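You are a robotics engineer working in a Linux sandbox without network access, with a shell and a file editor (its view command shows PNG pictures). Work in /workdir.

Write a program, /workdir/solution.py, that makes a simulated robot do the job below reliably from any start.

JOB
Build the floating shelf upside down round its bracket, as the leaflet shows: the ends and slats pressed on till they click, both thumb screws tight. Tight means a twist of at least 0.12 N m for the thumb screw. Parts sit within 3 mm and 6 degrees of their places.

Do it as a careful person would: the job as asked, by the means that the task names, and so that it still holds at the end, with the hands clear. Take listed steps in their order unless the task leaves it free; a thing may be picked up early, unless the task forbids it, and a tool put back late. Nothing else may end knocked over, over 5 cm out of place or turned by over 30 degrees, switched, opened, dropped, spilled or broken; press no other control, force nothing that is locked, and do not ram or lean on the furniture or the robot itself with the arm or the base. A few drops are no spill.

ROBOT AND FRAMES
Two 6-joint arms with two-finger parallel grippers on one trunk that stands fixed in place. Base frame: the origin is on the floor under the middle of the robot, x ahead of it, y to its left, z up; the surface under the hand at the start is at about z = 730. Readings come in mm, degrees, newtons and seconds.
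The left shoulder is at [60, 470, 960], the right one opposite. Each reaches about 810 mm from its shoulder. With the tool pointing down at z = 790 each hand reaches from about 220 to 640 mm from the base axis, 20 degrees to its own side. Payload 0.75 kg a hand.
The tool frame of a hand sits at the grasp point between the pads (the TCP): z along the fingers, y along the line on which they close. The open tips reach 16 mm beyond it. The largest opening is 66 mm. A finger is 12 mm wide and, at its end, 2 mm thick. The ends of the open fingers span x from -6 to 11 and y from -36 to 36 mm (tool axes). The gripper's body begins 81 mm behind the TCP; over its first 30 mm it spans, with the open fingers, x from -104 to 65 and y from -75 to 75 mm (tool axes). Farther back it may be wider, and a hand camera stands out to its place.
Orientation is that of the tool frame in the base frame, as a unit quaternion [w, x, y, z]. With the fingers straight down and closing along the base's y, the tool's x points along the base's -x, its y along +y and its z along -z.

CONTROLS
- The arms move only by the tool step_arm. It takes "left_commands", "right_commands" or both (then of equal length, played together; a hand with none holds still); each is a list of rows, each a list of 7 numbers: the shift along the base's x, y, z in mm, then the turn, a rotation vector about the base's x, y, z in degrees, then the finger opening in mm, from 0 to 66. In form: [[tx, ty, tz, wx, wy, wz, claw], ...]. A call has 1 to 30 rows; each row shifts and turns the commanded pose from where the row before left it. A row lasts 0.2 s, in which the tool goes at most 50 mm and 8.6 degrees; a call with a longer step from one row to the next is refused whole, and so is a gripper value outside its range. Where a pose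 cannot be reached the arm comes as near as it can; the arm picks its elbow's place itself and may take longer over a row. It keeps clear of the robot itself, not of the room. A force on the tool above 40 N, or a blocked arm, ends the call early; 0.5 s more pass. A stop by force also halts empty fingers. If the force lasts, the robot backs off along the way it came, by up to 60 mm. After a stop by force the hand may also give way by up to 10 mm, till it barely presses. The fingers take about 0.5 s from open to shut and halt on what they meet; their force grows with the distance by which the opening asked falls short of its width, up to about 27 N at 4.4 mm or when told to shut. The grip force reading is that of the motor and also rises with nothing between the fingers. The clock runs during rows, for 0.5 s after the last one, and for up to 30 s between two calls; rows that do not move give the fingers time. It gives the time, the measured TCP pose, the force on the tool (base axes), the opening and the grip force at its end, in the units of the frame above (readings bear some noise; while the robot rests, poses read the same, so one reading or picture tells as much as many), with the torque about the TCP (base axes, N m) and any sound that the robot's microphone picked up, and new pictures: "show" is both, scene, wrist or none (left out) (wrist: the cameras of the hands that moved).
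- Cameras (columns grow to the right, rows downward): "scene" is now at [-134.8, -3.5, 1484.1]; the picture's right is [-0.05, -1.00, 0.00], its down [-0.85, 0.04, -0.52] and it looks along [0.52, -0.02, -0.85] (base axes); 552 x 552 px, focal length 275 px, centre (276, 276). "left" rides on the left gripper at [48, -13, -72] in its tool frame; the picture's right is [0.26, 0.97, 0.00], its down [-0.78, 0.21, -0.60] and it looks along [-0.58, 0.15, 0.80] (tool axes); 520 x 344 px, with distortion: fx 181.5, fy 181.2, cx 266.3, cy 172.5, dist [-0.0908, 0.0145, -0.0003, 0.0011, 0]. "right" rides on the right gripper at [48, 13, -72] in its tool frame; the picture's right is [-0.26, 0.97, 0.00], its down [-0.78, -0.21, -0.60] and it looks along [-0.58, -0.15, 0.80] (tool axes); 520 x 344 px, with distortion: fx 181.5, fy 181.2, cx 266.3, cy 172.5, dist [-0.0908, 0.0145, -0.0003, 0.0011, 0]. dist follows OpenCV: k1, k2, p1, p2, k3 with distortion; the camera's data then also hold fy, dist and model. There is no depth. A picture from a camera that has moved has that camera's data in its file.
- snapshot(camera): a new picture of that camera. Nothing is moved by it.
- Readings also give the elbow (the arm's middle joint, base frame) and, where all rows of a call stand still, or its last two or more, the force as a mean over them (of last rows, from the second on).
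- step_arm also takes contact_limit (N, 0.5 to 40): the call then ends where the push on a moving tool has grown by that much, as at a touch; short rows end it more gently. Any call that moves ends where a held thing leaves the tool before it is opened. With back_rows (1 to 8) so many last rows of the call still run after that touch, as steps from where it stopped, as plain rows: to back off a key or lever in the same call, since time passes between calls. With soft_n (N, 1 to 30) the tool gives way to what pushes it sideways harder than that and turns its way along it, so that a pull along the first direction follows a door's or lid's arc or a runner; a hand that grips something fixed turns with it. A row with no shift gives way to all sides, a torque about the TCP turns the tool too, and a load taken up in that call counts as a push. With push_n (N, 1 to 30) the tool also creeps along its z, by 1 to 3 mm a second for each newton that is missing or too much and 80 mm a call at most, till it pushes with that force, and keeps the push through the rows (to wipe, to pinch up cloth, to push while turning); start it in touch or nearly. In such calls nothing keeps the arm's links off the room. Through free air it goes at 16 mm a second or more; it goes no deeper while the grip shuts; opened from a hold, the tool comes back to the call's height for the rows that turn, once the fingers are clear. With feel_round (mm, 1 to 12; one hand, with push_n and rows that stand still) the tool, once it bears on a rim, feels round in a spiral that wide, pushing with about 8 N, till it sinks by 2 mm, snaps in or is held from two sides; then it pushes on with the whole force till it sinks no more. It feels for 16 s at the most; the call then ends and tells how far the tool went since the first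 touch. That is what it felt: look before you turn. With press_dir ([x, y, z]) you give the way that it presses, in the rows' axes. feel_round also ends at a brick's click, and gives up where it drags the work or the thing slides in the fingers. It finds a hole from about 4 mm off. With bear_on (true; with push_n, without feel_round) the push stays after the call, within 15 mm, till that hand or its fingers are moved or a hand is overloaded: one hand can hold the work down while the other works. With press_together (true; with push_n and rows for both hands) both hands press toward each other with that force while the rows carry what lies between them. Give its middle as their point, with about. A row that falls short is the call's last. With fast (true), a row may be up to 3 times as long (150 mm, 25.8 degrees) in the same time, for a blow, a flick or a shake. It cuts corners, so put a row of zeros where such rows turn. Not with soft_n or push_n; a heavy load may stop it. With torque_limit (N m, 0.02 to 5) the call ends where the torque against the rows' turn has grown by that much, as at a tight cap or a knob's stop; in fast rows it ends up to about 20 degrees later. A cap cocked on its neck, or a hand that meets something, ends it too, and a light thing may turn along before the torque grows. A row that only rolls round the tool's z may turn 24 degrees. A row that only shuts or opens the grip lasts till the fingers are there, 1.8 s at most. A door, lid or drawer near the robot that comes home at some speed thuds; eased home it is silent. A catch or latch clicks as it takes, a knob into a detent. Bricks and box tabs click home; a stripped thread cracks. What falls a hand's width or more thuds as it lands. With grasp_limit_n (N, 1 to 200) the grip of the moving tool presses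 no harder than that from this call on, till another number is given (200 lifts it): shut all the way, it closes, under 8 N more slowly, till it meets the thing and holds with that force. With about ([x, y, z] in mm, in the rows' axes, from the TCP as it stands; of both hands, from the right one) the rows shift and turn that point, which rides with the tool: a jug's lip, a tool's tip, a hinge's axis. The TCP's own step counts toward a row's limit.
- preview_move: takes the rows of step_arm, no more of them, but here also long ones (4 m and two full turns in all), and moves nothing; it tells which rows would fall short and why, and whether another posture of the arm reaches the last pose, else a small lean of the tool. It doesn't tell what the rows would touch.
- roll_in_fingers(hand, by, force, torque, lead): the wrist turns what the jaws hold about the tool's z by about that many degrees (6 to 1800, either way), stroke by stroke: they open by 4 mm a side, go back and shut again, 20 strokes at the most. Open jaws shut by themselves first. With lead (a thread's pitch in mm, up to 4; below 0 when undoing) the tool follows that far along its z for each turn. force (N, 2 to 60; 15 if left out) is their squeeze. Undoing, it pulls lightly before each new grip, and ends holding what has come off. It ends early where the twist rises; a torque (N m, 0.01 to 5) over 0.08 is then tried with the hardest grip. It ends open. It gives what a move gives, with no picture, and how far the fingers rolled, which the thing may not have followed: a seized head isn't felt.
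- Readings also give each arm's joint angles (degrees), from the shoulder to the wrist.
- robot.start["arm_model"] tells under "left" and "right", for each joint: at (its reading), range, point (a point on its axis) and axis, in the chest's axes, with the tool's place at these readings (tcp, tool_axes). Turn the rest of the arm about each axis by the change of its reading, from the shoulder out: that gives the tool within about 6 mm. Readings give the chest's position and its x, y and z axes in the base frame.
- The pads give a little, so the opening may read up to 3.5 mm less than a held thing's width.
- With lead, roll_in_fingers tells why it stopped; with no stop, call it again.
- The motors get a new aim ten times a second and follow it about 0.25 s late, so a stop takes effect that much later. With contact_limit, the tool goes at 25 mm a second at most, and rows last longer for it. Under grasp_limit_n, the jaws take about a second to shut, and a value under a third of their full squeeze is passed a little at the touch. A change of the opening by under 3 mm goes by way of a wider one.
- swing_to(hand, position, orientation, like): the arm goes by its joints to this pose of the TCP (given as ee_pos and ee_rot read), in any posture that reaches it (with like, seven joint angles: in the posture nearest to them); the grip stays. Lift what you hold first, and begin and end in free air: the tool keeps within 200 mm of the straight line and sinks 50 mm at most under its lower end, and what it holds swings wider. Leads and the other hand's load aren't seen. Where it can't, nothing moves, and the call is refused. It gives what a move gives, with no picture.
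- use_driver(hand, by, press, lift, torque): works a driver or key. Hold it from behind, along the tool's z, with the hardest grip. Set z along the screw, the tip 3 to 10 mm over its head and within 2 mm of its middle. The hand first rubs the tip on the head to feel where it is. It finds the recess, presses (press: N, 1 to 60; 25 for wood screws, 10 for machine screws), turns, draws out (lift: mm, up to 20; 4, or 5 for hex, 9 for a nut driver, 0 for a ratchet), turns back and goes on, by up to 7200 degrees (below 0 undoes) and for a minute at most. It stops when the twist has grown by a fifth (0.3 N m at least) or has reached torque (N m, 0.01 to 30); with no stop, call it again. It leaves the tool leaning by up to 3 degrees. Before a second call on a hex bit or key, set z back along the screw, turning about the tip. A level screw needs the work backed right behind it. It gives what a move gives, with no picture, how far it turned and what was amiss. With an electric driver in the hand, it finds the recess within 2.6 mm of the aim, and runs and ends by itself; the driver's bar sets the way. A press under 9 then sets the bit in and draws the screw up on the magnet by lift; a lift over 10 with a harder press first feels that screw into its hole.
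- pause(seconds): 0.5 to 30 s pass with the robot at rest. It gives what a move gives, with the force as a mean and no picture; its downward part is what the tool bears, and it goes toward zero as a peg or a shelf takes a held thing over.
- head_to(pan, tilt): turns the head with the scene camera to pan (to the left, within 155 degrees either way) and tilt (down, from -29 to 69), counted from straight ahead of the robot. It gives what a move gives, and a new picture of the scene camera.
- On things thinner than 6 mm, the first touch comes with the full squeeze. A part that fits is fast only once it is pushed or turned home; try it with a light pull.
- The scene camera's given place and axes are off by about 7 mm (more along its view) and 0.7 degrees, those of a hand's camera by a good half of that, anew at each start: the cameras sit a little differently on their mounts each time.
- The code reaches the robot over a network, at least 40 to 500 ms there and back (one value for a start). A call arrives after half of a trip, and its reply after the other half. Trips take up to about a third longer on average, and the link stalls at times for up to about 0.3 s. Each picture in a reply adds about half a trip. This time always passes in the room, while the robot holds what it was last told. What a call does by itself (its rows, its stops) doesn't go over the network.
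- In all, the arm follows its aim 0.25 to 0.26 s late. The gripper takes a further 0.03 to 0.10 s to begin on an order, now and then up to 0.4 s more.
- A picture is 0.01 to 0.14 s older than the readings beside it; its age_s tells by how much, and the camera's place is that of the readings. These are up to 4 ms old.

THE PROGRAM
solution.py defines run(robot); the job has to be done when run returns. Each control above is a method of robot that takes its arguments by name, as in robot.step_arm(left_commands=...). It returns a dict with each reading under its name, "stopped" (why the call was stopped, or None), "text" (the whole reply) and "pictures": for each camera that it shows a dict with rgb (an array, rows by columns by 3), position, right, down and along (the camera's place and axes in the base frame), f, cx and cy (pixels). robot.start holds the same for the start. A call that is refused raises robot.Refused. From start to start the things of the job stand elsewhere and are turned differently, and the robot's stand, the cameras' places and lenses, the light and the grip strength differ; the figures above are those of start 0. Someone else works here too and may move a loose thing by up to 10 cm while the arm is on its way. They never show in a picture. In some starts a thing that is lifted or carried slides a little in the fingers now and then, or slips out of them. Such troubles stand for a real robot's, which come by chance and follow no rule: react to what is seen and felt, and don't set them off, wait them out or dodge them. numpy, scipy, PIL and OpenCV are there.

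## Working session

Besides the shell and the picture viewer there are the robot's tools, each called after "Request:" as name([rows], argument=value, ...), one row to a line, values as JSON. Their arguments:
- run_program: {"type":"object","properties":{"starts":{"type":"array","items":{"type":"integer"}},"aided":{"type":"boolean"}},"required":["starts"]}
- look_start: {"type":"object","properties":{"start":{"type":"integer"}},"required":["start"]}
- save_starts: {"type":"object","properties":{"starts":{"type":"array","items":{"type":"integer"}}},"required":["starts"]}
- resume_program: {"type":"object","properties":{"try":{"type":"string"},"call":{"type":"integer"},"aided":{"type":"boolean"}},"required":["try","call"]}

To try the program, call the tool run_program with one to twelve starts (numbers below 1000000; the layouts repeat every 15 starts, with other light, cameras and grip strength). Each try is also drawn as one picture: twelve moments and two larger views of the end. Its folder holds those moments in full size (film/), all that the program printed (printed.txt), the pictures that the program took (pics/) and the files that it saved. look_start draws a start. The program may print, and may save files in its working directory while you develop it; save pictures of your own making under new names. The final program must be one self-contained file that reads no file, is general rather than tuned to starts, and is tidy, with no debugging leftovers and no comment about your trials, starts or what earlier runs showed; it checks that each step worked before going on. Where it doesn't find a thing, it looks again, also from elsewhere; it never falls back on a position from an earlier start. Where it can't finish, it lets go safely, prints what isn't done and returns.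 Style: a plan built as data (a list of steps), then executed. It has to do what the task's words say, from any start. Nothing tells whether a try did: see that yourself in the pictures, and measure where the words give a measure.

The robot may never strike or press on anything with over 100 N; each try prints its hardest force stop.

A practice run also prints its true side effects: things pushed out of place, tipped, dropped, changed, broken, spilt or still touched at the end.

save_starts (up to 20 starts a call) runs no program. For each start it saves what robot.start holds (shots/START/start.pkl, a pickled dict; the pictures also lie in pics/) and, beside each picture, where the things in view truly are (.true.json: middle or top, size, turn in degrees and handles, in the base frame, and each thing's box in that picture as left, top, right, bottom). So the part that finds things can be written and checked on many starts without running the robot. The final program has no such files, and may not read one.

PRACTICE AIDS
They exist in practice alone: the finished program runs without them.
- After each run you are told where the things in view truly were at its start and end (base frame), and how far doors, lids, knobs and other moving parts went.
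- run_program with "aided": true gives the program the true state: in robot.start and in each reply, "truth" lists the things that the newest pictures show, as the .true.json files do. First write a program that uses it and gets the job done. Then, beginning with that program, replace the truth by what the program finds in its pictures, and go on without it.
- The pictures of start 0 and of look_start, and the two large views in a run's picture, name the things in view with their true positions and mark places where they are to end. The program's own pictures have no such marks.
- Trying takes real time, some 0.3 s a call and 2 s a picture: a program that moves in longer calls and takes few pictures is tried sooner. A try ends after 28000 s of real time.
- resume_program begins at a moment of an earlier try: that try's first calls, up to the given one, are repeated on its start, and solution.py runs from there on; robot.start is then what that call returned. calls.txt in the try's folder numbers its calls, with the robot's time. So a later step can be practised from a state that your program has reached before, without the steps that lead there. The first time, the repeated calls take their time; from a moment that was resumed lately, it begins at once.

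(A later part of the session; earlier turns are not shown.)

```bash
cd /workdir; cat src/d_vision* src/e_kin* src/f_arm*
```

```text
# ---------------------------------------------------------------- fitting edge models to pictures

MARK_SPACING = 4.0
EDGE_WORTH = 24.0


class Body:
    """A shape at the end of a chain of links."""

    def __init__(self, shape, chain, grow=-0.1):
        self.shape, self.chain, self.grow = shape, tuple(chain), grow

    @property
    def pose(self):
        return end_of(self.chain)


class View:
    """A picture, the chain of links that places its camera, and the bodies that it may show."""

    def __init__(self, picture, chain, bodies, fingers=()):
        self.rgb, self.chain, self.fingers = picture["rgb"], tuple(chain), list(fingers)
        self.bodies = [*bodies, *fingers]
        self.focal = np.array([picture["f"], picture.get("fy", picture["f"])])
        self.centre = np.array([picture["cx"], picture["cy"]]) - 0.5
        self.dist = np.array(picture.get("dist", np.zeros(5)), float)
        self.size = np.array(self.rgb.shape[1::-1])
        self._slopes = None

    @property
    def pose(self):
        return end_of(self.chain)

    @property
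    def slopes(self):
        """Colour gradients along x and y, and the brightness against which they count."""
        if self._slopes is None:
            image = cv2.GaussianBlur(self.rgb.astype(np.float32), (0, 0), 0.6)
            scale = 1 / (cv2.GaussianBlur(image.mean(2), (0, 0), 3) + 40)
            self._slopes = (cv2.Scharr(image, -1, 1, 0) / 32, cv2.Scharr(image, -1, 0, 1) / 32, scale)
        return self._slopes

    def project(self, local):
        """The pixels of points given in the camera's frame."""
        depth = np.maximum(local[..., 2], 1.0)
        x, y = local[..., 0] / depth, local[..., 1] / depth
        k1, k2, p1, p2, k3 = self.dist
        r2 = np.minimum(x * x + y * y, 6)
        gain = 1 + r2 * (k1 + r2 * (k2 + r2 * k3))
        return np.stack([x * gain + 2 * p1 * x * y + p2 * (r2 + 2 * x * x),
                         y * gain + p1 * (r2 + 2 * y * y) + 2 * p2 * x * y], -1) * self.focal + self.centre

    def pixels(self, points):
        return self.project(carry(inverse(self.pose), points))

    def rays(self, pixels):
        """The directions, in the base frame, in which these pixels look."""
        matrix = np.array([[self.focal[0], 0, self.centre[0]], [0, self.focal[1], self.centre[1]], [0, 0, 1]])
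        flat = cv2.undistortPoints(np.array(pixels, float).reshape(-1, 1, 2), matrix, self.dist)[:, 0]
        return unit(np.c_[flat, np.ones(len(flat))]) @ self.pose[:3, :3].T

    def sees(self, points, own=None, border=3):
        """Whether each point is in the picture with no body in front of it."""
        camera = self.pose
        local = carry(inverse(camera), points)
        pixels = self.project(local)
        seen = (local[:, 2] > 12) & (pixels > border).all(1) & (pixels < self.size - 1 - border).all(1)
        for body in self.bodies:
            if seen.any():
                back = inverse(body.pose)
                grow = -0.1 if body is own else body.grow
                seen[seen] = ~body.shape.hides(carry(back, camera[:3, 3]), carry(back, points[seen]), grow)
        return seen

    def profiles(self, pixels, normals, reach):
        """How strongly an edge runs across each normal, at each pixel's distance along it."""
        along_x, along_y, scale = self.slopes
        offsets = np.arange(-reach, reach + 1, dtype=np.float32)
        line = (pixels[:, None] + normals[:, None] * offsets[:, None]).astype(np.float32)
        tangent = (normals[:, None, ::-1] * (-1, 1)).astype(np.float32)
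        grids = [line + tangent * side for side in (-1.5, 0, 1.5)]
        gx = sum(cv2.remap(along_x, grid, None, cv2.INTER_LINEAR) for grid in grids) / 3
        gy = sum(cv2.remap(along_y, grid, None, cv2.INTER_LINEAR) for grid in grids) / 3
        nx, ny = normals[:, None, :1], normals[:, None, 1:]
        across, along = norm(gx * nx + gy * ny), norm(gy * nx - gx * ny)
        return np.maximum(across - 0.7 * along, 0), cv2.remap(scale, line, None, cv2.INTER_LINEAR)


class Marks:
    """The points on a body's edges that a view should show, and the edges found near them."""

    def __init__(self, view, body, reach, spacing=MARK_SPACING):
        self.view, self.body = view, body
        place, camera = body.pose, view.pose
        points, steps, owners = body.shape.marks(carry(inverse(place), camera[:3, 3]))
        relative = inverse(camera) @ place
        ends = [view.project(carry(relative, points + steps * side)) for side in (-0.5, 0.5)]
        run = ends[1] - ends[0]
        keep = np.diff(np.floor(np.cumsum(np.minimum(norm(run), spacing)) / spacing + 1e-6), prepend=0) > 0
        keep[keep] = view.sees(carry(place, points[keep]), body)
        self.points, self.count, self.reach = points[keep], int(keep.sum()), reach
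        if not self.count:
            return
        # The marks of one edge err together, so a long edge counts for little more than a short one.
        self.weights = 1 / (1 + np.bincount(owners[keep])[owners[keep]] * spacing / EDGE_WORTH)
        self.pixels = view.project(carry(relative, self.points))
        self.normals = unit(run[keep][:, ::-1] * (-1, 1))
        power, scale = view.profiles(self.pixels, self.normals, reach + 1)
        before, middle, after = power[:, :-2], power[:, 1:-1], power[:, 2:]
        peak = (middle > before) & (middle >= after)
        self.offsets = np.arange(-reach, reach + 1) + peak * (after - before) / (
            2 * np.maximum(2 * middle - before - after, 1e-6))
        contrast = (middle * scale[:, 1:-1]) ** 2
        self.strength = peak * contrast / (contrast + 0.045 ** 2)

    def linearise(self, columns):
        """Each mark's shift along its normal so far, and its rate for each free link."""
        camera = self.view.pose
        world = carry(self.body.pose, self.points)
        local = carry(inverse(camera), world)
        here = self.view.project(local)
        slope = np.stack([((self.view.project(local + 0.01 * axis) - here) * self.normals).sum(1)
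                          for axis in (X, Y, Z)], 1) * 100 @ camera[:3, :3].T
        rates = np.zeros((self.count, 6 * len(columns)))
        for chain, sign in ((self.body.chain, 1), (self.view.chain, -1)):
            frame = np.eye(4)
            for link in chain:
                frame = frame @ link.value
                if link in columns:
                    pull = slope @ frame[:3, :3]
                    lever = np.radians(np.cross(carry(inverse(frame), world), pull))
                    rates[:, 6 * columns[link]:6 * columns[link] + 6] += sign * np.c_[pull, lever]
        return ((here - self.pixels) * self.normals).sum(1), rates

    def match(self, position, blur):
        """The miss to the likeliest edge for each mark, and the trust in it."""
        misses = self.offsets - position[:, None]
        weights = self.strength * np.exp(-0.5 * (misses / blur) ** 2)
        rows, best = np.arange(self.count), weights.argmax(1)
        return misses[rows, best], weights[rows, best] / (weights.sum(1) + 0.3)


def gather(views, bodies, reach, spacing=MARK_SPACING):
    found = [Marks(view, body, reach, spacing) for view in views for body in view.bodies
             if bodies is None or body in bodies]
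    return [marks for marks in found if marks.count]


def agreement(views, *bodies):
    """The share of some bodies' visible edge marks that lie on edges, and their number."""
    found = gather(views, bodies, 2)
    hits = sum((marks.strength * np.exp(-0.5 * (marks.offsets / 1.2) ** 4)).max(1) @ marks.weights for marks in found)
    return hits / (sum(marks.weights.sum() for marks in found) + 1e-9), sum(marks.count for marks in found)


def as_matrix(spread):
    """A spread is six standard deviations, or a matrix whose columns are the likely steps."""
    spread = np.array(spread, float)
    return spread if spread.ndim == 2 else np.diag(spread)[:, spread > 0]


def seen_from(frame, spread):
    """A spread that is given in the axes of a frame, in those of the frame's parent."""
    axes = frame[:3, :3]
    lever = np.radians(np.cross(frame[:3, 3], axes.T).T)
    return np.block([[axes, lever], [np.zeros((3, 3)), axes]]) @ as_matrix(spread)


class Fit:
    """Moves the links of spreads (link: its spread) to where the bodies' edges fit the views."""

    def __init__(self, views, bodies, spreads):
        self.views, self.bodies = views, bodies
        self.columns = {link: k for k, link in enumerate(spreads)}
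        self.priors = {link: link.value for link in spreads}
        self.scale = block_diag(*map(as_matrix, spreads.values()))
        self.guess = np.zeros(self.scale.shape[1])
        self.covariance = np.eye(len(self.guess))

    def adopt(self, guess):
        self.guess = guess
        for link, step in zip(self.columns, (self.scale @ guess).reshape(-1, 6)):
            link.value = self.priors[link] @ twist(step)

    def undo(self):
        self.adopt(np.zeros(len(self.guess)))

    def doubt(self, link):
        """The covariance that is left for a link."""
        scale = self.scale[6 * self.columns[link]:][:6]
        return scale @ self.covariance @ scale.T

    def seek(self, links=None, bodies=None, rounds=7, tries=1200):
        """A random search that narrows down from round to round, for some links by some bodies."""
        bodies = bodies or self.bodies
        found = gather(self.views, bodies, 1, 6)
        if not found:
            return self
        chosen = np.repeat([link in (links or self.columns) for link in self.columns], 6)
        chosen = np.eye(len(self.guess))[:, self.scale[chosen].any(0)]
        rates = np.concatenate([marks.linearise(self.columns)[1] for marks in found]) @ self.scale @ chosen
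        reach = int(np.clip(3 * np.percentile(norm(rates), 80), 4, 45))
        peaks = np.zeros((len(rates), 4 * reach + 5), np.float32)
        row = 0
        for marks in gather(self.views, bodies, reach, 6):
            cells = np.round(2 * (marks.offsets + reach + 1)).astype(int)
            np.add.at(peaks, (row + np.arange(marks.count)[:, None], cells), marks.strength)
            row += marks.count
        keep = np.unique(np.linspace(0, len(rates) - 1, 500).astype(int))
        rates, peaks = rates[keep].astype(np.float32), peaks[keep]
        weights = np.concatenate([marks.weights for marks in found]).astype(np.float32)
        total, weights = weights.sum(), weights[keep] / weights[keep].sum()
        starts, free = np.arange(len(peaks)) * peaks.shape[1], chosen.shape[1]
        random = np.random.default_rng(0)
        guesses = np.r_[np.zeros((1, free)), random.normal(size=(3 * tries, free)) * 1.2]
        for blur in np.geomspace(max(reach / 9, 1.2), 0.9, rounds):
            kernel = cv2.getGaussianKernel(2 * int(6 * blur) + 1, 2 * blur).astype(np.float32)
            field = cv2.filter2D(peaks, -1, kernel.T / kernel.max(), borderType=cv2.BORDER_CONSTANT)
            field = field / (1 + 0.5 * field)
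            field -= 0.6 * cv2.blur(field, (int(16 * blur) | 1, 1))
            cells = (2 * (guesses.astype(np.float32) @ rates.T + reach + 1) + 0.5).astype(int)
            scores = field.ravel()[cells.clip(0, peaks.shape[1] - 1) + starts] @ weights
            elite = guesses[np.argsort(((guesses + self.guess @ chosen) ** 2).sum(1) / (3 * total) - scores)[:tries // 20]]
            spread = np.linalg.inv(rates.T * weights @ rates / (0.6 * blur) ** 2 + 4 * np.eye(free))
            steps = random.normal(size=(tries, free)) @ np.linalg.cholesky(spread).T
            guesses = np.r_[elite, elite[(random.random(tries) ** 2 * len(elite)).astype(int)] + steps]
        self.adopt(self.guess + chosen @ elite[0])
        return self

    def refine(self, blurs=(1.3, 0.8)):
        """Least squares on the edges nearest the marks."""
        for blur in blurs:
            found = gather(self.views, self.bodies, int(2.5 * blur + 1.5))
            for _ in range(3):
                normal, pull = np.eye(len(self.guess)), -self.guess
                for marks in found:
                    position, rates = marks.linearise(self.columns)
                    rates = rates @ self.scale
                    miss, trust = marks.match(position, blur)
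                    trust = 2 * trust * marks.weights / max(blur, 0.8) ** 2
                    normal += rates.T @ (rates * trust[:, None])
                    pull += rates.T @ (miss * trust)
                self.adopt(self.guess + np.linalg.solve(normal, pull))
        self.covariance = np.linalg.inv(normal)
        return self
# ---------------------------------------------------------------- the arms' geometry

SIDES = {"left": 1, "right": -1}
UPPER_ARM, FOREARM, HAND = np.array([59.7, 0, 300.0]), 300.0, 199.7
EASY_LOW, EASY_HIGH = np.array([-120, -60, 33, -150, 14, -165]), np.array([120, 66, 160, 150, 119, 165])
DOWN = pose(np.diag([-1.0, 1, -1]))


def shoulder(hand):
    return np.array([60.0, 470.0 * SIDES[hand], 960.0])


def skeleton(hand, joints):
    """A point on each joint's axis, those axes, and the tool's pose."""
    axes, frames, frame = [], [], np.eye(3)
    for axis, angle in zip((Z, Y, Y, Z, Y, Z), joints):
        frame = frame @ rotation_of(axis * angle)
        axes.append(frame @ axis)
        frames.append(frame)
    base = shoulder(hand)
    elbow = base + frames[1] @ UPPER_ARM
    wrist = elbow + frames[2][:, 2] * FOREARM
    return np.array([base, base, elbow, wrist, wrist, wrist]), np.array(axes), pose(frame, wrist + frame[:, 2] * HAND)


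def forward(hand, joints):
    return skeleton(hand, joints)[2]


def solve(hand, tool, near=None):
    """The joint angles for a tool pose or a stack of them, NaN where it is out of reach.

    With near, they are in the posture that is nearest to those angles.
    """
    wrist = tool[..., :3, 3] - tool[..., :3, 2] * HAND - shoulder(hand)
    span, upper = norm(wrist), norm(UPPER_ARM)
    span = np.where((span > 50) & (span < upper + FOREARM), span, np.nan)
    waist = np.arctan2(wrist[..., 1], wrist[..., 0])
    slope = np.arctan2(norm(wrist[..., :2]), wrist[..., 2])
    first = slope - np.arccos((upper ** 2 + span ** 2 - FOREARM ** 2) / (2 * upper * span))
    second = slope + np.arccos((FOREARM ** 2 + span ** 2 - upper ** 2) / (2 * FOREARM * span))
    first = first - np.arctan2(UPPER_ARM[0], UPPER_ARM[2])
    across = np.stack([-np.sin(waist), np.cos(waist), 0 * waist], -1)
    along = np.stack([np.sin(second) * np.cos(waist), np.sin(second) * np.sin(waist), np.cos(second)], -1)
    rest = np.stack([np.cross(across, along), across, along], -2) @ tool[..., :3, :3]
    joints = np.degrees(np.stack([waist, first, second - first, np.arctan2(rest[..., 1, 2], rest[..., 0, 2]),
                                  np.arccos(rest[..., 2, 2].clip(-1, 1)),
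                                  np.arctan2(rest[..., 2, 1], -rest[..., 2, 0])], -1))
    if near is None:
        return joints
    both = np.array([joints, joints * (1, 1, 1, 1, -1, 1) + (0, 0, 0, 180, 0, 180)])
    both = near + (both - near + 180) % 360 - 180
    return both[norm(both - near).argmin()]


def jacobian(hand, joints):
    """The tool's shift and turn, along the base's axes, for one degree of each joint."""
    points, axes, tool = skeleton(hand, joints)
    return np.r_[np.radians(np.cross(axes, tool[:3, 3] - points)).T, axes.T]


# ---------------------------------------------------------------- moving an arm

FULL_OPENING = 66.0
ROWS_PER_CALL = 30
PLAY = np.array([0.09, 1.1, 0.3, 0.12, 0.1, 0.06])
STIFFNESS = np.array([3000, 3900, 6000, 2700, 2700, 2000])
# How wrong the readings may be: six joint angles, the shoulder's place and tilt, and a
# passing error at the tool that is forgotten as the arm moves on.
ERROR_SPREAD = np.array([1.3, 0.2, 0.4, 2.2, 1.6, 2.2, 14, 14, 4, 0.2, 0.25, 0.4, 0.4, 0.5, 0.1, 0.1, 0.1])
PASSING = slice(11, 17)


class Trouble(Exception):
    """A step did not work as planned."""


def tool_reading(reply, hand):
    w, x, y, z = reply[hand + "_ee_rot"]
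    return pose(Rotation.from_quat([x, y, z, w]).as_matrix(), reply[hand + "_ee_pos"])


def camera_reading(picture):
    return pose(squared(np.stack([picture["right"], picture["down"], picture["along"]], 1)), picture["position"])


class Arm:
    """One arm. Poses that go in and out are true ones: the readings' errors are allowed for."""

    def __init__(self, robot, hand):
        self.robot, self.hand, self.other = robot, hand, None
        self.forget()
        self.mount = Link(inverse(tool_reading(robot.start, hand)) @ camera_reading(robot.start["pictures"][hand]))
        self.joints, self.held, self.clicks = None, None, 0
        self.reply = robot.start
        self.read(robot.start)
        self.start_afresh()
        self.command[:3, :3], self.opening = DOWN[:3, :3], FULL_OPENING

    def forget(self):
        self.errors, self.doubt = np.zeros(len(ERROR_SPREAD)), np.diag(ERROR_SPREAD ** 2)

    def true_pose(self, joints, errors=None):
        errors = self.errors if errors is None else errors
        return self.footing(errors) @ forward(self.hand, joints + errors[:6]) @ twist(errors[PASSING])

    def footing(self, errors):
        return shift(*shoulder(self.hand)) @ twist(np.r_[errors[6:11], 0]) @ shift(*-shoulder(self.hand))

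    def joints_for(self, target, near=None):
        plain = inverse(self.footing(self.errors)) @ target @ inverse(twist(self.errors[PASSING]))
        return solve(self.hand, plain, near) - self.errors[:6]

    @property
    def pose(self):
        return self.link.value

    @property
    def torque(self):
        return np.array(self.reply[self.hand + "_ft_torque"])

    def read(self, reply):
        sign = -SIDES[self.hand]
        rough = np.delete(reply[self.hand + "_joint angles"], 2) * (sign, 1, 1, sign, 1, sign)
        joints = solve(self.hand, tool_reading(reply, self.hand), rough)
        joints = rough if np.isnan(joints).any() else joints
        if self.joints is not None:
            keep = np.ones(len(ERROR_SPREAD))
            keep[PASSING] = np.exp(-norm(joints - self.joints) / 40)
            self.errors = self.errors * keep
            self.doubt = self.doubt * np.outer(keep, keep) + np.diag(ERROR_SPREAD ** 2 * (1 - keep ** 2))
        self.joints, self.link = joints, Link(self.true_pose(joints))
        self.width, self.squeeze = reply[self.hand + "_gripper_width"], reply[self.hand + "_grip_force"]

    def call(self, control, **options):
        try:
            self.reply = getattr(self.robot, control)(**options)
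        except self.robot.Refused as refusal:
            self.start_afresh()
            raise Trouble(f"a move of the {self.hand} arm was refused: {refusal}") from refusal
        self.read(self.reply)
        self.other.read(self.reply)
        self.clicks += len(re.findall(r"snap|click", "".join(re.findall(r"heard:.*", self.reply["text"]))))
        return self.reply

    def error_rates(self):
        here = self.true_pose(self.joints)
        return np.array([gap(here, self.true_pose(self.joints, self.errors + step * 0.01)) * 100
                         for step in np.eye(len(self.errors))]).T

    def spread(self):
        """How far the tool may be from where it is thought to be."""
        rates = self.error_rates()
        return np.linalg.cholesky(rates @ self.doubt @ rates.T + np.diag([0.1, 0.1, 0.1, 0.04, 0.04, 0.04]) ** 2)

    def learn(self, doubt):
        """Takes in where a picture has put the tool's link, and the covariance left by that picture."""
        rates, spread = self.error_rates(), self.spread()
        before = spread @ spread.T
        gain = self.doubt @ rates.T @ np.linalg.inv(before)
        self.errors = self.errors + gain @ gap(self.true_pose(self.joints), self.pose)
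        self.doubt = self.doubt - gain @ (before - doubt) @ gain.T

    def send(self, aims, rest=0, **options):
        """Commands these joint angles, one row each, then some rows of rest."""
        rows, sag = [], np.nan_to_num(solve(self.hand, self.command, self.aim) - self.aim)
        for self.aim in aims:
            here, last = forward(self.hand, self.aim + sag), self.command
            step = np.r_[here[:3, 3] - last[:3, 3], vector_of(here @ inverse(last))]
            rolls = not step[:3].round(1).any() and norm(np.cross(step[3:], last[:3, 2])) < 0.1
            count = int(max(norm(step[:3]) / 49, norm(step[3:]) / (23 if rolls else 8.5))) + 1
            step = np.r_[(step[:3] / count).round(1), (step[3:] / count).round(2)]
            rows += [[*map(float, step), self.opening]] * count
            self.command = pose(rotation_of(step[3:] * count) @ last[:3, :3], last[:3, 3] + step[:3] * count)
        rows += [[0.0] * 6 + [float(self.opening)]] * rest
        for first in range(0, len(rows), ROWS_PER_CALL):
            reply = self.call("step_arm", **{self.hand + "_commands": rows[first:first + ROWS_PER_CALL]}, **options)
            if reply["stopped"] or "out of reach" in reply["text"]:
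                self.start_afresh()
                raise Trouble(f"the {self.hand} arm was stopped: {reply['stopped'] or 'it does not reach'}")

    def start_afresh(self):
        """Takes the commanded pose to be the measured one."""
        self.aim, self.wound, self.command = self.joints, np.zeros(6), forward(self.hand, self.joints)

    def pin_command(self):
        """In free air, makes the commanded pose exactly what it is thought to be."""
        x, y, z, w = Rotation.from_matrix(self.command[:3, :3]).as_quat()
        self.call("swing_to", hand=self.hand, position=self.command[:3, 3].tolist(), orientation=[w, x, y, z],
                  like=list(self.reply[self.hand + "_joint angles"]))

    def relax(self):
        """Eases each joint into the middle of its play, where the shaking of a roll does not move it."""
        self.send(list(np.linspace(self.aim, self.joints, 7)[1:]))

    def roll_to(self, angle, stride=20.0, **options):
        """Turns the last joint alone."""
        angles = np.linspace(self.aim[5], angle, int(abs(angle - self.aim[5]) / stride) + 2)[1:]
        self.send([np.r_[self.aim[:5], each] for each in angles], **options)

    def follow(self, path, rest=0, push=None, **options):
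        """Goes through these joint angles, leading each joint by the play that its friction takes up.

        With push, a force and a torque about the tool, the joints' springs are wound up to give it.
        """
        if np.isnan(path).any():
            raise Trouble(f"the {self.hand} arm does not reach")
        aims, lean = [], ((self.aim - self.wound - self.joints) / PLAY).clip(-1, 1)
        self.wound = np.zeros(6)
        if push is not None:
            self.wound = jacobian(self.hand, path[-1]).T @ (push * np.repeat([np.degrees(1), 1], 3)) / STIFFNESS
        start = since = self.joints
        for last, joints in zip([self.joints, *path], path):
            since = np.where((joints - last) * lean < 0, last, since)
            lean = (lean + (joints - last) / 0.15).clip(-1, 1)
            lean[1] = 1 if self.wound[1] > 0 else lean[1]
            aims.append(joints + lean * PLAY + self.wound)
        self.send(aims, rest, **options)
        if push is None:
            slid, lead = (abs(lean) == 1) & ((self.joints - since) * lean > 0.12), self.aim - self.joints
            trust = min(0.3 + abs(self.joints - start).max() / 10, 1)
            self.aim = self.aim + trust * (np.where(slid, lean * PLAY, lead.clip(-PLAY, PLAY)) - lead)

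    def through(self, tools, **options):
        """Goes through some poses, one row for each."""
        path = [self.joints]
        for tool in tools:
            path.append(self.joints_for(tool, path[-1]))
        self.follow(path[1:], **options)

    def glide(self, target, stride=8.0, **options):
        """Goes straight to a pose, by about a stride's length in each row."""
        step = gap(self.pose, target)
        count = int(max(norm(step[:3]) / stride, norm(step[3:]) / (stride / 2))) + 1
        self.through([between(self.pose, target, (k + 1) / count) for k in range(count)], **options)

    def miss(self, target, lever=50.0):
        """How far points that lie a lever's length from the tool are from where they should be."""
        step = gap(self.pose, target)
        return np.hypot(norm(step[:3]), lever * np.radians(norm(step[3:])))

    def go(self, target, within=2.5, stride=8.0, lever=50.0, tries=4):
        """Goes straight to a pose and corrects till it is near enough. Tells whether it got there."""
        for _ in range(tries):
            if self.miss(target, lever) < within:
                break
            self.glide(target, stride, rest=int(self.miss(target) > 12))
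        return self.miss(target, lever) < within

    def grip(self, opening, **options):
        self.opening = float(np.clip(opening, 0, FULL_OPENING))
        self.send([], rest=2, **options)
```

```bash
cd /workdir; cat src/g_scene* src/h_planning*
```

```text
# ---------------------------------------------------------------- what is known about the bench

MOUNT_SPREAD = (2, 2, 7, 0.4, 0.4, 0.4)
PINCH = shift(3.5, 0, 10)


class Part:
    """A part that lies on the bench (on nothing), is held (on an arm) or rides on the panel.

    While it is held it has a grasp, and a refuge where it can be left. Once it is seen to sit in its
    place it has a seat, and once it has clicked or is tight it is fast. A misfit has to be set in anew.
    """

    grow = -0.1

    def __init__(self, name, shape, place=np.eye(4)):
        self.name, self.shape, self.link, self.on = name, shape, Link(place), None
        self.grasp, self.refuge, self.misfit = None, None, False
        self.found, self.seat, self.fast, self.turned, self.absences = False, None, False, False, 0

    @property
    def chain(self):
        return (self.link,) if self.on is None else (self.on.link, self.link)

    @property
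    def pose(self):
        return end_of(self.chain)

    @property
    def middle(self):
        return carry(self.pose, (self.shape.low + self.shape.high) / 2)

    @property
    def length(self):
        return self.pose[:3, np.argmax(self.shape.high - self.shape.low)]

    @property
    def seen_before(self):
        return self.pose[:3, 3].any()

    def put(self, place, on=None):
        self.on, self.found, self.absences = on, True, 0
        self.link.value = place if on is None else inverse(on.link.value) @ place

    def lose(self):
        """Keeps the pose only as the place from which to search."""
        self.put(self.pose)
        self.found, self.seat, self.fast = False, None, False

    def level_spread(self, side, angle, height=0.0, lean=0.0):
        """A spread in the plane of the bench."""
        return seen_from(inverse(self.pose) @ shift(*self.middle), (side, side, height, lean, lean, angle))

    def loose_spread(self, size):
        """A spread for a part that is not held. Unless it rests on a face, it may lean and rise too."""
        leans = all(norm(self.pose[2, :3] - face[2, :3]) > 1e-4 for face, _ in RESTS[self.shape])
        return self.level_spread(size, size, 0.4 * size * leans, 0.4 * size * leans)

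    def held_spread(self, size):
        """A spread between the fingers, where a part slides and swings more than it twists."""
        spread = np.array([size, 0.2, size, 0.4 + self.grasp.droop * size, 1.5 * size, 0.4])
        return seen_from(inverse(self.link.value) @ PINCH, spread)

    def square_to_pads(self, share=1.0):
        """Takes a held part to lie flat and in the middle between the pads."""
        now, meant = inverse(self.link.value) @ PINCH, self.grasp.pose @ PINCH
        closing = meant[:3, 1]
        swing = np.degrees(np.cross(now[:3, 1], closing)) * (0 if self.grasp.droop else share)
        place = now[:3, 3] + closing * (closing @ (meant - now)[:3, 3]) * share
        self.link.value = PINCH @ inverse(pose(rotation_of(swing) @ now[:3, :3], place))


def fingers_of(arm):
    return [Body(FINGER, [arm.link, Link(finger_pose(side, arm.width))], 1.0) for side in (-1, 1)]


class Bench:
    """The arms, the board with its block for the screws, and the parts."""

    def __init__(self, robot):
        self.robot, self.random, self.surveyed, self.target = robot, np.random.default_rng(0), False, None
        self.kit = [Part(name, shape) for name, shape, count in KIT for _ in range(count)]
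        self.board, self.block, self.panel = Part("board", BOARD), Part("block", BLOCK), self.kit[0]
        self.left, self.right = self.arms = [Arm(robot, hand) for hand in SIDES]
        self.left.other, self.right.other = self.right, self.left
        self.leg, self.failed_legs, self.searches, self.tries = None, [], 0, collections.Counter()

    @property
    def trunk(self):
        """The pose of the robot's own stand, as the arms' errors put it."""
        left, right = (arm.errors[6:9] for arm in self.arms)
        return shift(*(left + right) / 2) @ turn(Z, np.degrees((right - left)[0] / 940))

    @property
    def parts(self):
        return [part for part in self.kit if part.found and (self.panel.found or part.on is not self.panel)]

    @property
    def bodies(self):
        return [body for body in (self.board, self.block, *self.parts) if body.found and self.board.found]

    @property
    def clicks(self):
        return self.left.clicks + self.right.clicks

    def with_riders(self, part):
        return [body for body in self.bodies if part.link in body.chain]

    def missing(self, name=None):
        return [part for part in self.kit if not part.found and name in (None, part.name)]

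    def loose(self, name=None):
        """The parts that are still to be taken."""
        return [part for part in self.parts if part is not self.panel and part.seat is None
                and not isinstance(part.on, Arm) and name in (None, part.name)]

    def unsteady(self):
        """The loose parts, and the ribs as long as no spar holds them."""
        seated = [part for part in self.parts if part.seat is not None]
        return self.loose() + seated * all(part.shape is RIB for part in seated)

    def part_in(self, seat):
        return next((part for part in self.kit if part.seat is seat), None)

    def view(self, arm):
        picture = self.robot.snapshot(camera=arm.hand)["pictures"][arm.hand]
        fingers = fingers_of(arm) + (fingers_of(arm.other) if arm.other.held else [])
        return View(picture, [arm.link, arm.mount], self.bodies, fingers)

    def calibrate_camera(self, arm):
        """Finds where the camera sits on the hand, from the edges of the fingers."""
        views = []
        for opening in (10, 30, FULL_OPENING):
            arm.grip(opening)
            views.append(self.view(arm))
            views[-1].bodies = views[-1].fingers
        Fit(views, None, {arm.mount: MOUNT_SPREAD}).seek().refine((2.0, 1.3, 0.8))

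    def look(self, arm, sought=None, view=None):
        """Corrects the arm and the parts by a new picture. Sought parts (part: spread) may be far off."""
        view, sought = view or self.view(arm), sought or {}
        spreads = {arm.link: arm.spread()}
        spreads.update({body.link: body.level_spread(0.5, 0.4) for body in self.bodies[1:] if body.on is None})
        spreads.update({part.link: spread for part, spread in sought.items()})
        if arm.held:
            self.check_hold(view, arm.held)
        fit = Fit([view], [body for body in self.bodies if body is not arm.held], spreads)
        if norm(spreads[arm.link][3:]).max() > 0.4:
            fit.seek([arm.link], [body for body in fit.bodies if body not in sought])
        for part in sought:
            fit.seek([part.link], self.with_riders(part))
        arm.learn(fit.refine().doubt(arm.link))
        self.count_absences(view)
        return view

    def count_absences(self, view):
        """Counts for each unsteady part the pictures in a row that should show it well and do not."""
        for part in self.unsteady():
            if norm(part.middle - view.pose[:3, 3]) < 300:
                share, count = agreement([view], part)
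                if count > 0.15 * len(part.shape.points):
                    part.absences = 0 if share > 0.42 else part.absences + (share < 0.3)

    @staticmethod
    def check_hold(view, part):
        """Follows a part in the fingers, and takes it to have slid only if that fits clearly better."""
        part.square_to_pads(0.5)
        before = part.link.value
        Fit([view], [part], {part.link: part.held_spread(0.25)}).refine()
        for size, doubtful in ((2.5, 1.0), (5.0, 0.55)):
            kept, (score, count) = part.link.value, agreement([view], part)
            if score < doubtful:
                part.link.value = before
                Fit([view], [part], {part.link: part.held_spread(size)}).seek()
                Fit([view], [part], {part.link: part.held_spread(0.4)}).refine()
                if agreement([view], part)[0] < score + max(0.02 * size, 5 / (count + 1)):
                    part.link.value = kept

    def check(self, arm, part, size=1.3):
        """Looks at a part, and takes it to have been pushed far only if that fits clearly better."""
        view, bodies = self.look(arm, {part: part.loose_spread(size)}), self.with_riders(part)
        kept, score = part.link.value, agreement([view], *bodies)[0]
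        Fit([view], bodies, {part.link: part.level_spread(9, 3)}).seek().refine()
        if agreement([view], *bodies)[0] < score + 0.06:
            part.link.value = kept
        else:
            view = self.look(arm, {part: part.loose_spread(1.3)})
        share, count = agreement([view], part)
        if max(share, agreement([view], *bodies)[0]) < 0.36 and count > 0.1 * len(part.shape.points):
            part.lose()
            raise Trouble(f"the {part.name} is not where it was")
# ---------------------------------------------------------------- grasps, reach and room

LEAFLET_X = 262.0
TRUNK = Shape([(-300, 183, -900, 900, 762, 832)] + [(-100, 175, y - 100, y + 100, 832, 1000) for y in (-470, 470)])


def finger_points():
    """Points on a finger's skin, in the finger's own axes."""
    points = []
    for back in (0, 2, 4, 7, 10, 14, 19, 25, 32, 40, 49, 59):
        for share in np.linspace(0, 1, 4 + back // 10):
            x = -1.5 - 0.36 * back + share * (10 + 0.56 * back)
            outer = 2 + (0.22 + 0.22 * share) * back
            points += [(x, 16.3 - back, out) for out in np.linspace(0.08 * back, outer, 2 + back // 14)]
    return np.array(points)


def box_points(box, spacing):
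    ticks = [np.linspace(low, high, int((high - low) / spacing) + 2) for low, high in zip(box[::2], box[1::2])]
    points = np.array(list(itertools.product(*ticks)))
    return points[(np.isclose(points, box[::2]) | np.isclose(points, box[1::2])).any(1)]


FINGER_POINTS = finger_points()
HAND_BOXES = [(-104, 62, -25, 25, -136, -100), (-20, 18, -75, 75, -115, -73), (18, 66, -30, 30, -100, -62)]
HAND_POINTS = np.concatenate([box_points(box, 14) for box in HAND_BOXES])
HAND_SHAPE = Shape([(-104, 65, -75, 75, -125, -81), (30, 68, -34, 34, -81, -62)])
HAND_ZONE = Shape([np.add(box, (-12, 12) * 3) for box in (*HAND_BOXES, (-20, 20, -35, 35, -75, 16))])
IN_THE_AIR = np.array([pose(matrix, (380, 0, 950)) for matrix in Rotation.random(2500, random_state=0).as_matrix()])
STAND_OFF, CAMERA = 130.0, (48, 0, -72)


def hand_points(opening):
    return np.concatenate([carry(finger_pose(side, opening), FINGER_POINTS) for side in (-1, 1)] + [HAND_POINTS])


OPEN_HAND = hand_points(FULL_OPENING)


class Grasp:
    """A pose of the tool in a part's axes, the width that it holds, and how unwelcome it is."""

    def __init__(self, place, width, cost, droop=0.0, within=2.0):
        self.pose, self.width, self.cost, self.droop, self.within = place, width, cost, droop, within


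def grasps(closing, width, spots, approach, angles, **traits):
    """Grasps at some spots (x, y, z, cost), coming from a fan of directions round the closing axis."""
    result = []
    for (*spot, cost), angle, side in itertools.product(spots, angles, (1, -1)):
        along = rotation_of(closing * angle) @ approach
        axes = np.stack([np.cross(closing * side, along), closing * side, along], 1)
        result.append(Grasp(pose(axes, spot) @ inverse(PINCH), width, cost + (angle / 30) ** 2, **traits))
    return result


def flat_grasps(shape, closing, width, spots, angles):
    """Grasps at some spots (x, z, cost) of a part that lies on either side."""
    return [grasp for side in (1, -1) for grasp in grasps(
        closing, width, [(x, side * (deep - shape.high[1]), z, cost + deep / 4) for x, z, cost in spots for deep in (8, 10)],
        -side * Y, angles)]


def knob_grasps(closing):
    """Grasps of a screw's knob. Those cost more in which the knob hides the shank from the hand's camera."""
    result = grasps(closing, 22.4, [(0, 0, 27.5, 0), (0, 0, 30, 1), (0, 0, 24.5, 2)], -Z, fan(15, 28, 38, 48))
    for grasp in result:
        aside = np.degrees(np.arccos(unit(carry(grasp.pose, CAMERA))[2]))
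        grasp.cost += np.interp(aside, (24, 33), (2.5, 0))
    return result


def fan(*angles):
    return [0, *(side * angle for angle in angles for side in (-1, 1))]


FAN, FLAT_FAN = fan(10, 18, 25, 30, 35), fan(12, 24, 34)
GRASPS = {
    RIB: grasps(Y, 12, [(x, 0, z, z > 25) for x in (-19, 19) for z in (22, 28)] + [(-36, 0, 24, 3), (36, 0, 24, 3)], -Z, FAN)
    + flat_grasps(RIB, Z, 37, [(x, 18.5, abs(x) / 40) for x in (-26, -14, 14, 26)], FLAT_FAN)
    + flat_grasps(RIB, X, 41.5, [(x, z, 1) for x in (-27.25, 27.25) for z in (32, 35)], FLAT_FAN),
    END: grasps(Y, 14, [(x, 0, z, z > 20) for x in (-22, 22) for z in (18, 24)] + [(-42, 0, 20, 3), (42, 0, 20, 3)], -Z, FAN)
    + flat_grasps(END, Z, 32, [(x, 16, 0) for x in (-14, 14)], FLAT_FAN),
    SPAR: grasps(Y, 12, [(x, 0, z, abs(x) / 30 + (z > 20)) for x in (-85, -30, 30, 85) for z in (18, 24)], -Z, FAN)
    + flat_grasps(SPAR, Z, 32, [(x, 16, abs(x) / 40) for x in (-85, -30, 30, 85)], FLAT_FAN)
    + flat_grasps(SPAR, X, 46.8, [(x, z, 3) for x in (-30, 30) for z in (3, 7)], FLAT_FAN),
    BRACKET: grasps(X, 4, [(-48, y, 17, abs(y) / 15) for y in (-20, 20)], -Z, FAN, droop=0.6),
    SLAT: grasps(Y, 55, [(x, 0, 8.5, abs(x) / 20) for x in (-30, 0, 30)], -Z, FAN[:5], droop=0.3, within=1.2)
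    + flat_grasps(SLAT, Z, 6, [(x, 3, 0) for x in (-60, 60)], FLAT_FAN),
    SCREW: [grasp for closing in ring(0, 0, 0, 1, 24)[:12]
            for grasp in knob_grasps(closing) + grasps(closing, 5, [(0, 0, 9, 0)], Z, fan(18, 33, 48, 68, 90))],
    PANEL: grasps(X, 8, [(56, y, 36, abs(y) / 100) for y in range(-150, 151, 50)], -Z, FAN)
    + grasps(Y, 47.3, [(x, y, z, 2) for x in (-36, 0) for y in (-30, 30) for z in (12.5, 13.8)], -Z, FAN),
}
GRASPS[DRILLED] = GRASPS[SLAT]


def alike(shape, place):
    """The poses in which a shape looks the same as in this one."""
    return [place @ turn(Z, angle) for angle in range(0, 360, {SCREW: 30, BRACKET: 360}.get(shape, 180))]


def strain(arm, tool):
    """How near a pose, or each of a stack, is to the limits of an arm: infinite beyond them."""
    joints = arm.joints_for(tool)
    cost = (np.maximum(75 - joints[..., 2], 0) / 22) ** 2 + (np.maximum(40 - joints[..., 4], 0) / 15) ** 2
    return np.where(((joints > EASY_LOW) & (joints < EASY_HIGH)).all(-1), cost, np.inf)


def room(bench, points, *apart):
    """How far some points stay from the table, the robot, the leaflet and the things on the bench."""
    result = min(points[:, 2].min() - TABLE_Z, TRUNK.clearance(carry(inverse(bench.trunk), points)).min())
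    if bench.board.found:
        result = min(result, LEAFLET_X - carry(inverse(bench.board.pose), points)[:, 0].max())
    points = points[points[:, 2] < TABLE_Z + 130]
    for body in bench.bodies if len(points) else ():
        if body not in apart and not isinstance(getattr(body, "on", None), Arm):
            result = min(result, body.shape.clearance(carry(inverse(body.pose), points)).min())
    return result


def off_trunk(bench, tool):
    """How far a hand that comes down to a pose stays from the robot, which takes its fingers to be open."""
    points = carry(inverse(bench.trunk) @ tool, OPEN_HAND)
    return min(TRUNK.clearance(points + height * (Z - 0.1 * X)).min() for height in (0, 30, 65))


def opening_for(bench, tool, width, body, *apart):
    """The opening that leaves the most room between the fingers, a body and all else, and that room."""
    choices = []
    for opening in np.unique(np.minimum(width + np.array([5, 8, 11, 15]), FULL_OPENING)):
        points = carry(tool, hand_points(opening))
        own = body.shape.clearance(carry(inverse(body.pose), points)).min()
        choices.append((opening, min(room(bench, points, *apart), own) if own > 0.3 else -9))
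    return max(choices, key=lambda choice: np.ceil(2 * choice[1]) + choice[0] / 100)


class Stop:
    """A pose at which a part is to be taken or left, and what each grasp costs each arm there."""

    def __init__(self, bench, part, place, weight=0.5, lift=0.0):
        self.bench, self.part, self.place, self.lift, self.rooms = bench, part, place, lift, {}
        self.apart = [part]
        self.tools = place @ np.array([grasp.pose for grasp in GRASPS[part.shape]])
        self.costs = np.array([weight * strain(arm, self.tools) for arm in bench.arms])
        self.costs[:, tilt(self.tools) < 127] = np.inf
        for leg in bench.failed_legs:
            if leg.start.part.shape is part.shape:
                unlike = norm((self.tools - place @ leg.grasp.pose)[:, :3, :3].reshape(-1, 9))
                self.costs[bench.arms.index(leg.arm)] += 0.5 * np.exp(-(unlike / 0.4) ** 2)

    def extra(self, _, index):
        """What a grasp costs besides, for lack of room. As a last resort a finger may brush something."""
        if index not in self.rooms:
            width = GRASPS[self.part.shape][index].width
            tool = moved(self.tools[index], Z * self.lift)
            body = Body(self.part.shape, [Link(moved(self.place, Z * self.lift))])
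            clear = off_trunk(self.bench, tool)
            free = min(clear, opening_for(self.bench, tool, width, body, *self.apart)[1]) if clear > 0.3 else -9
            self.rooms[index] = np.inf if free < -2.5 else 2 / free if free > 0.3 else 20 - 4 * free
        return self.rooms[index]


def hands_apart(still, width, moving, opening):
    """How far a hand that comes to a pose along its fingers stays from one that holds still."""
    points = np.concatenate([carry(inverse(still) @ moving @ shift(z=-back), hand_points(opening)) for back in (0, 25)])
    fingers = min(FINGER.clearance(carry(inverse(finger_pose(side, width)), points)).min() for side in (-1, 1))
    return min(fingers, HAND_SHAPE.clearance(points).min() - 18)


class Passing:
    """Stands for a stop at which one hand takes a part that it then passes to the other, turned over."""

    def __init__(self, stop):
        self.stop, self.bench, self.part, self.place, self.ways = stop, stop.bench, stop.part, stop.place, {}
        self.givers = [list(itertools.islice(ranked(stop, side), 12)) for side in (1, 0)]
        self.costs = np.array([np.full(len(stop.tools), givers[0][0] + 4 if givers else np.inf) for givers in self.givers])

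    def extra(self, side, index):
        if (side, index) not in self.ways:
            taker, taken, best = self.bench.arms[side], GRASPS[self.part.shape][index], (np.inf,)
            for cost, given in self.givers[side]:
                cost -= self.givers[side][0][0]
                if cost < best[0] and given.pose[:3, 2] @ taken.pose[:3, 2] < 0.1:
                    apart = min(hands_apart(a.pose, a.width, b.pose, b.width + 16) for a, b in ((given, taken), (taken, given)))
                    if apart > 4 and cost + 12 / apart < best[0]:
                        awkward, place = meeting_place((taker.other, given), (taker, taken))
                        best = min(best, (cost + 12 / apart + awkward, given, place), key=lambda way: way[0])
            self.ways[side, index] = best
        return self.ways[side, index][0]


def meeting_place(*holds):
    """The cost and the pose of a part in the air where both arms hold it most easily, each from its side."""
    middle = np.mean([(grasp.pose @ PINCH)[:3, 3] for _, grasp in holds], 0)
    places, costs = IN_THE_AIR @ shift(*-middle), 0
    for arm, grasp in holds:
        tools = places @ grasp.pose
        costs = costs + 0.5 * strain(arm, tools) + 0.1 * strain(arm, tools @ shift(z=-STAND_OFF))
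        costs = costs + 2 * (1 + tools[:, 1, 2] * SIDES[arm.hand]) + (abs(arm.joints_for(tools)[:, 3]) / 120) ** 4
    best = np.nan_to_num(costs, nan=np.inf, posinf=np.inf).argmin()
    return np.nan_to_num(costs[best], nan=np.inf, posinf=np.inf), places[best]


def ranked(stop, side):
    """The grasps that an arm can use at a stop, each with its cost, roughly the best first."""
    choices = GRASPS[stop.part.shape]
    costs = stop.costs[side] + [grasp.cost for grasp in choices]
    usable = [k for k in np.argsort(costs)[:np.isfinite(costs).sum()] if np.isfinite(stop.extra(side, k))]
    return sorted(((costs[k] + stop.extra(side, k), choices[k]) for k in usable), key=lambda choice: choice[0])


Leg = collections.namedtuple("Leg", "cost arm grasp start goal", defaults=(None,) * 4)


def cheapest(legs):
    return min(legs, key=lambda leg: leg.cost, default=Leg(np.inf))


def best_leg(start, goal, limit=np.inf):
    """The best arm and grasp with which to carry a part from one stop to another."""
    choices = GRASPS[start.part.shape]
    costs, best = start.costs + goal.costs + [grasp.cost for grasp in choices], Leg(np.inf)
    for side, index in zip(*np.unravel_index(np.argsort(costs, None), costs.shape)):
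        cost = costs[side, index]
        if cost >= min(best.cost, limit):
            break
        for stop in (start, goal):
            cost += stop.extra(side, index) if cost < min(best.cost, limit) else 0
        if cost < min(best.cost, limit):
            best = Leg(cost, start.bench.arms[side], choices[index], start, goal)
    return best


Hole = collections.namedtuple("Hole", "base place depth")


def holes(bench):
    """The holes of the block and the bushes of the seated slat in which no screw stands."""
    slats = [part for part in bench.parts if part.shape is DRILLED and part.fast]
    every = [Hole(bench.panel, slat.link.value @ shift(x, 0, 6), THREAD_START) for slat in slats for x in ARMS]
    every += [Hole(bench.block, shift(*at), BLOCK_DEPTH) for at in BLOCK_HOLES]
    screws = [part for part in bench.parts if part.shape is SCREW and not isinstance(part.on, Arm)]
    return [hole for hole in every if all(norm((standing_in(hole) - part.pose)[:2, 3]) > 18 for part in screws)]


def standing_in(hole):
    return hole.base.pose @ hole.place @ shift(z=-hole.depth)


def resting_places(bench, part):
    """Upright poses in which a part may be left: a screw in a hole, and the bracket on its rail."""
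    board = bench.board.pose
    if part.shape is SCREW:
        return np.array([place for hole in holes(bench) for place in alike(SCREW, standing_in(hole))]).reshape(-1, 4, 4)
    if part.shape is BRACKET:
        return board @ np.array([shift(x, y) for x in (-104, -98) for y in range(-45, 46, 9)])
    headings = np.array([turn(Z, angle) for angle in range(0, 360, 15)])
    places = np.array([shift(x, y) for x in range(-160, 161, 16) for y in range(-384, 385, 16)])[:, None] @ headings
    reach = abs(places[..., :2, :2] @ part.shape.corners[:, :2].T + places[..., :2, 3:]).max(-1)
    return board @ places[(reach < (172, 397)).all(-1)]


def free_spots(bench, part, keep_out):
    """Poses in which a part may be left with room round it, each with a cost for being tight."""
    places, upright = resting_places(bench, part), part.shape not in (SCREW, BRACKET)
    places = places[bench.random.permutation(len(places))[:8000]]
    rim = box_points((*np.c_[part.shape.low, part.shape.high][:2].ravel(), 4, 16), 14) if upright else part.shape.points[::3]
    points = places[:, None, :3, 3] + rim @ places[:, :3, :3].transpose(0, 2, 1)
    obstacles = [other for other in bench.parts if other is not part and (part.shape is not SCREW or other in bench.loose())]
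    obstacles += keep_out + [Body(Shape(RAILS), bench.board.chain), bench.block] * upright
    free = np.full(len(places), 60.0)
    for body in obstacles:
        free = np.minimum(free, body.shape.clearance(carry(inverse(body.pose), points.reshape(-1, 3))).reshape(-1, len(rim)).min(1))
    return [(25 / left, place) for left, place in zip(free, places) if left > (7 if upright else 1.5)]


def best_detour(start, keep_out, onward=()):
    """The best leg to a free spot. Its cost includes that of going on from there to one of some stops."""
    bench, part, options = start.bench, start.part, []
    own = np.array([grasp.cost for grasp in GRASPS[part.shape]])
    for cost, place in free_spots(bench, part, keep_out)[:1200]:
        stop, cost = Stop(bench, part, place), cost + norm(place[:3, 3] - start.place[:3, 3]) / 300
        later = min(((stop.costs + goal.costs + own).min() for goal in onward), default=0)
        options.append((cost + later + (start.costs + stop.costs + own).min(), cost, stop))
    best = Leg(np.inf)
    for tried, (least, cost, stop) in enumerate(sorted(options, key=lambda option: option[0])):
        if least >= best.cost - 0.5 or (tried > 50 and best.arm) or tried > 400:
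            break
        leg = best_leg(start, stop, best.cost - cost)
        if leg.arm:
            cost += leg.cost
            cost += cheapest(best_leg(stop, goal, best.cost - cost) for goal in onward).cost if onward else 0
            best = cheapest([best, leg._replace(cost=cost)])
    return best


def travel(bench, arm, target, within=4.0):
    """Takes an arm through free air to a pose, in the lowest arc that clears everything."""
    goal = arm.joints_for(target)
    if np.isnan(goal).any():
        raise Trouble(f"the {arm.hand} arm does not reach")
    points = hand_points(max(arm.width, arm.opening))[::3]
    if arm.held:
        points = np.r_[points, carry(arm.held.link.value, arm.held.shape.points[::4])]
    least = min(room(bench, carry(arm.pose, points)) - 2, room(bench, carry(target, points)) - 2, 18)
    shares = np.linspace(0, 1, 61)[:, None]
    for rise in (0, 3, 6, 10, 15, 22):
        along = ((shares - 0.12) / 0.76).clip(0, 1) if rise else shares
        arc = np.minimum(np.minimum(shares, 1 - shares) / 0.12, 1)
        path = arm.joints + (goal - arm.joints) * along - arc * (0, rise, 0, 0, -rise, 0)
        tools = [arm.true_pose(joints) for joints in path]
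        if room(bench, np.concatenate([carry(tool, points) for tool in tools[2:-2:2]])) > least:
            break
    steps = np.array([gap(a, b) for a, b in zip(tools, tools[1:])])
    way = np.r_[0, np.cumsum(np.maximum(norm(steps[:, :3]) / (30 if arm.held else 42), norm(steps[:, 3:]) / 8))]
    count = int(way[-1] + 2)
    ticks = np.interp(np.arange(1, count + 1), [0, 1, count - 1, count], [0, 0.5, count - 1.5, count - 1])
    rows = np.array([np.interp(ticks * way[-1] / (count - 1), way, column) for column in path.T]).T
    arm.follow(list(rows), rest=1)
    arm.go(target, within)


def park(bench, arm):
    place = shift(270, 500 * SIDES[arm.hand], 960) @ DOWN
    if arm.miss(place) > 60:
        travel(bench, arm, place, 30)
```

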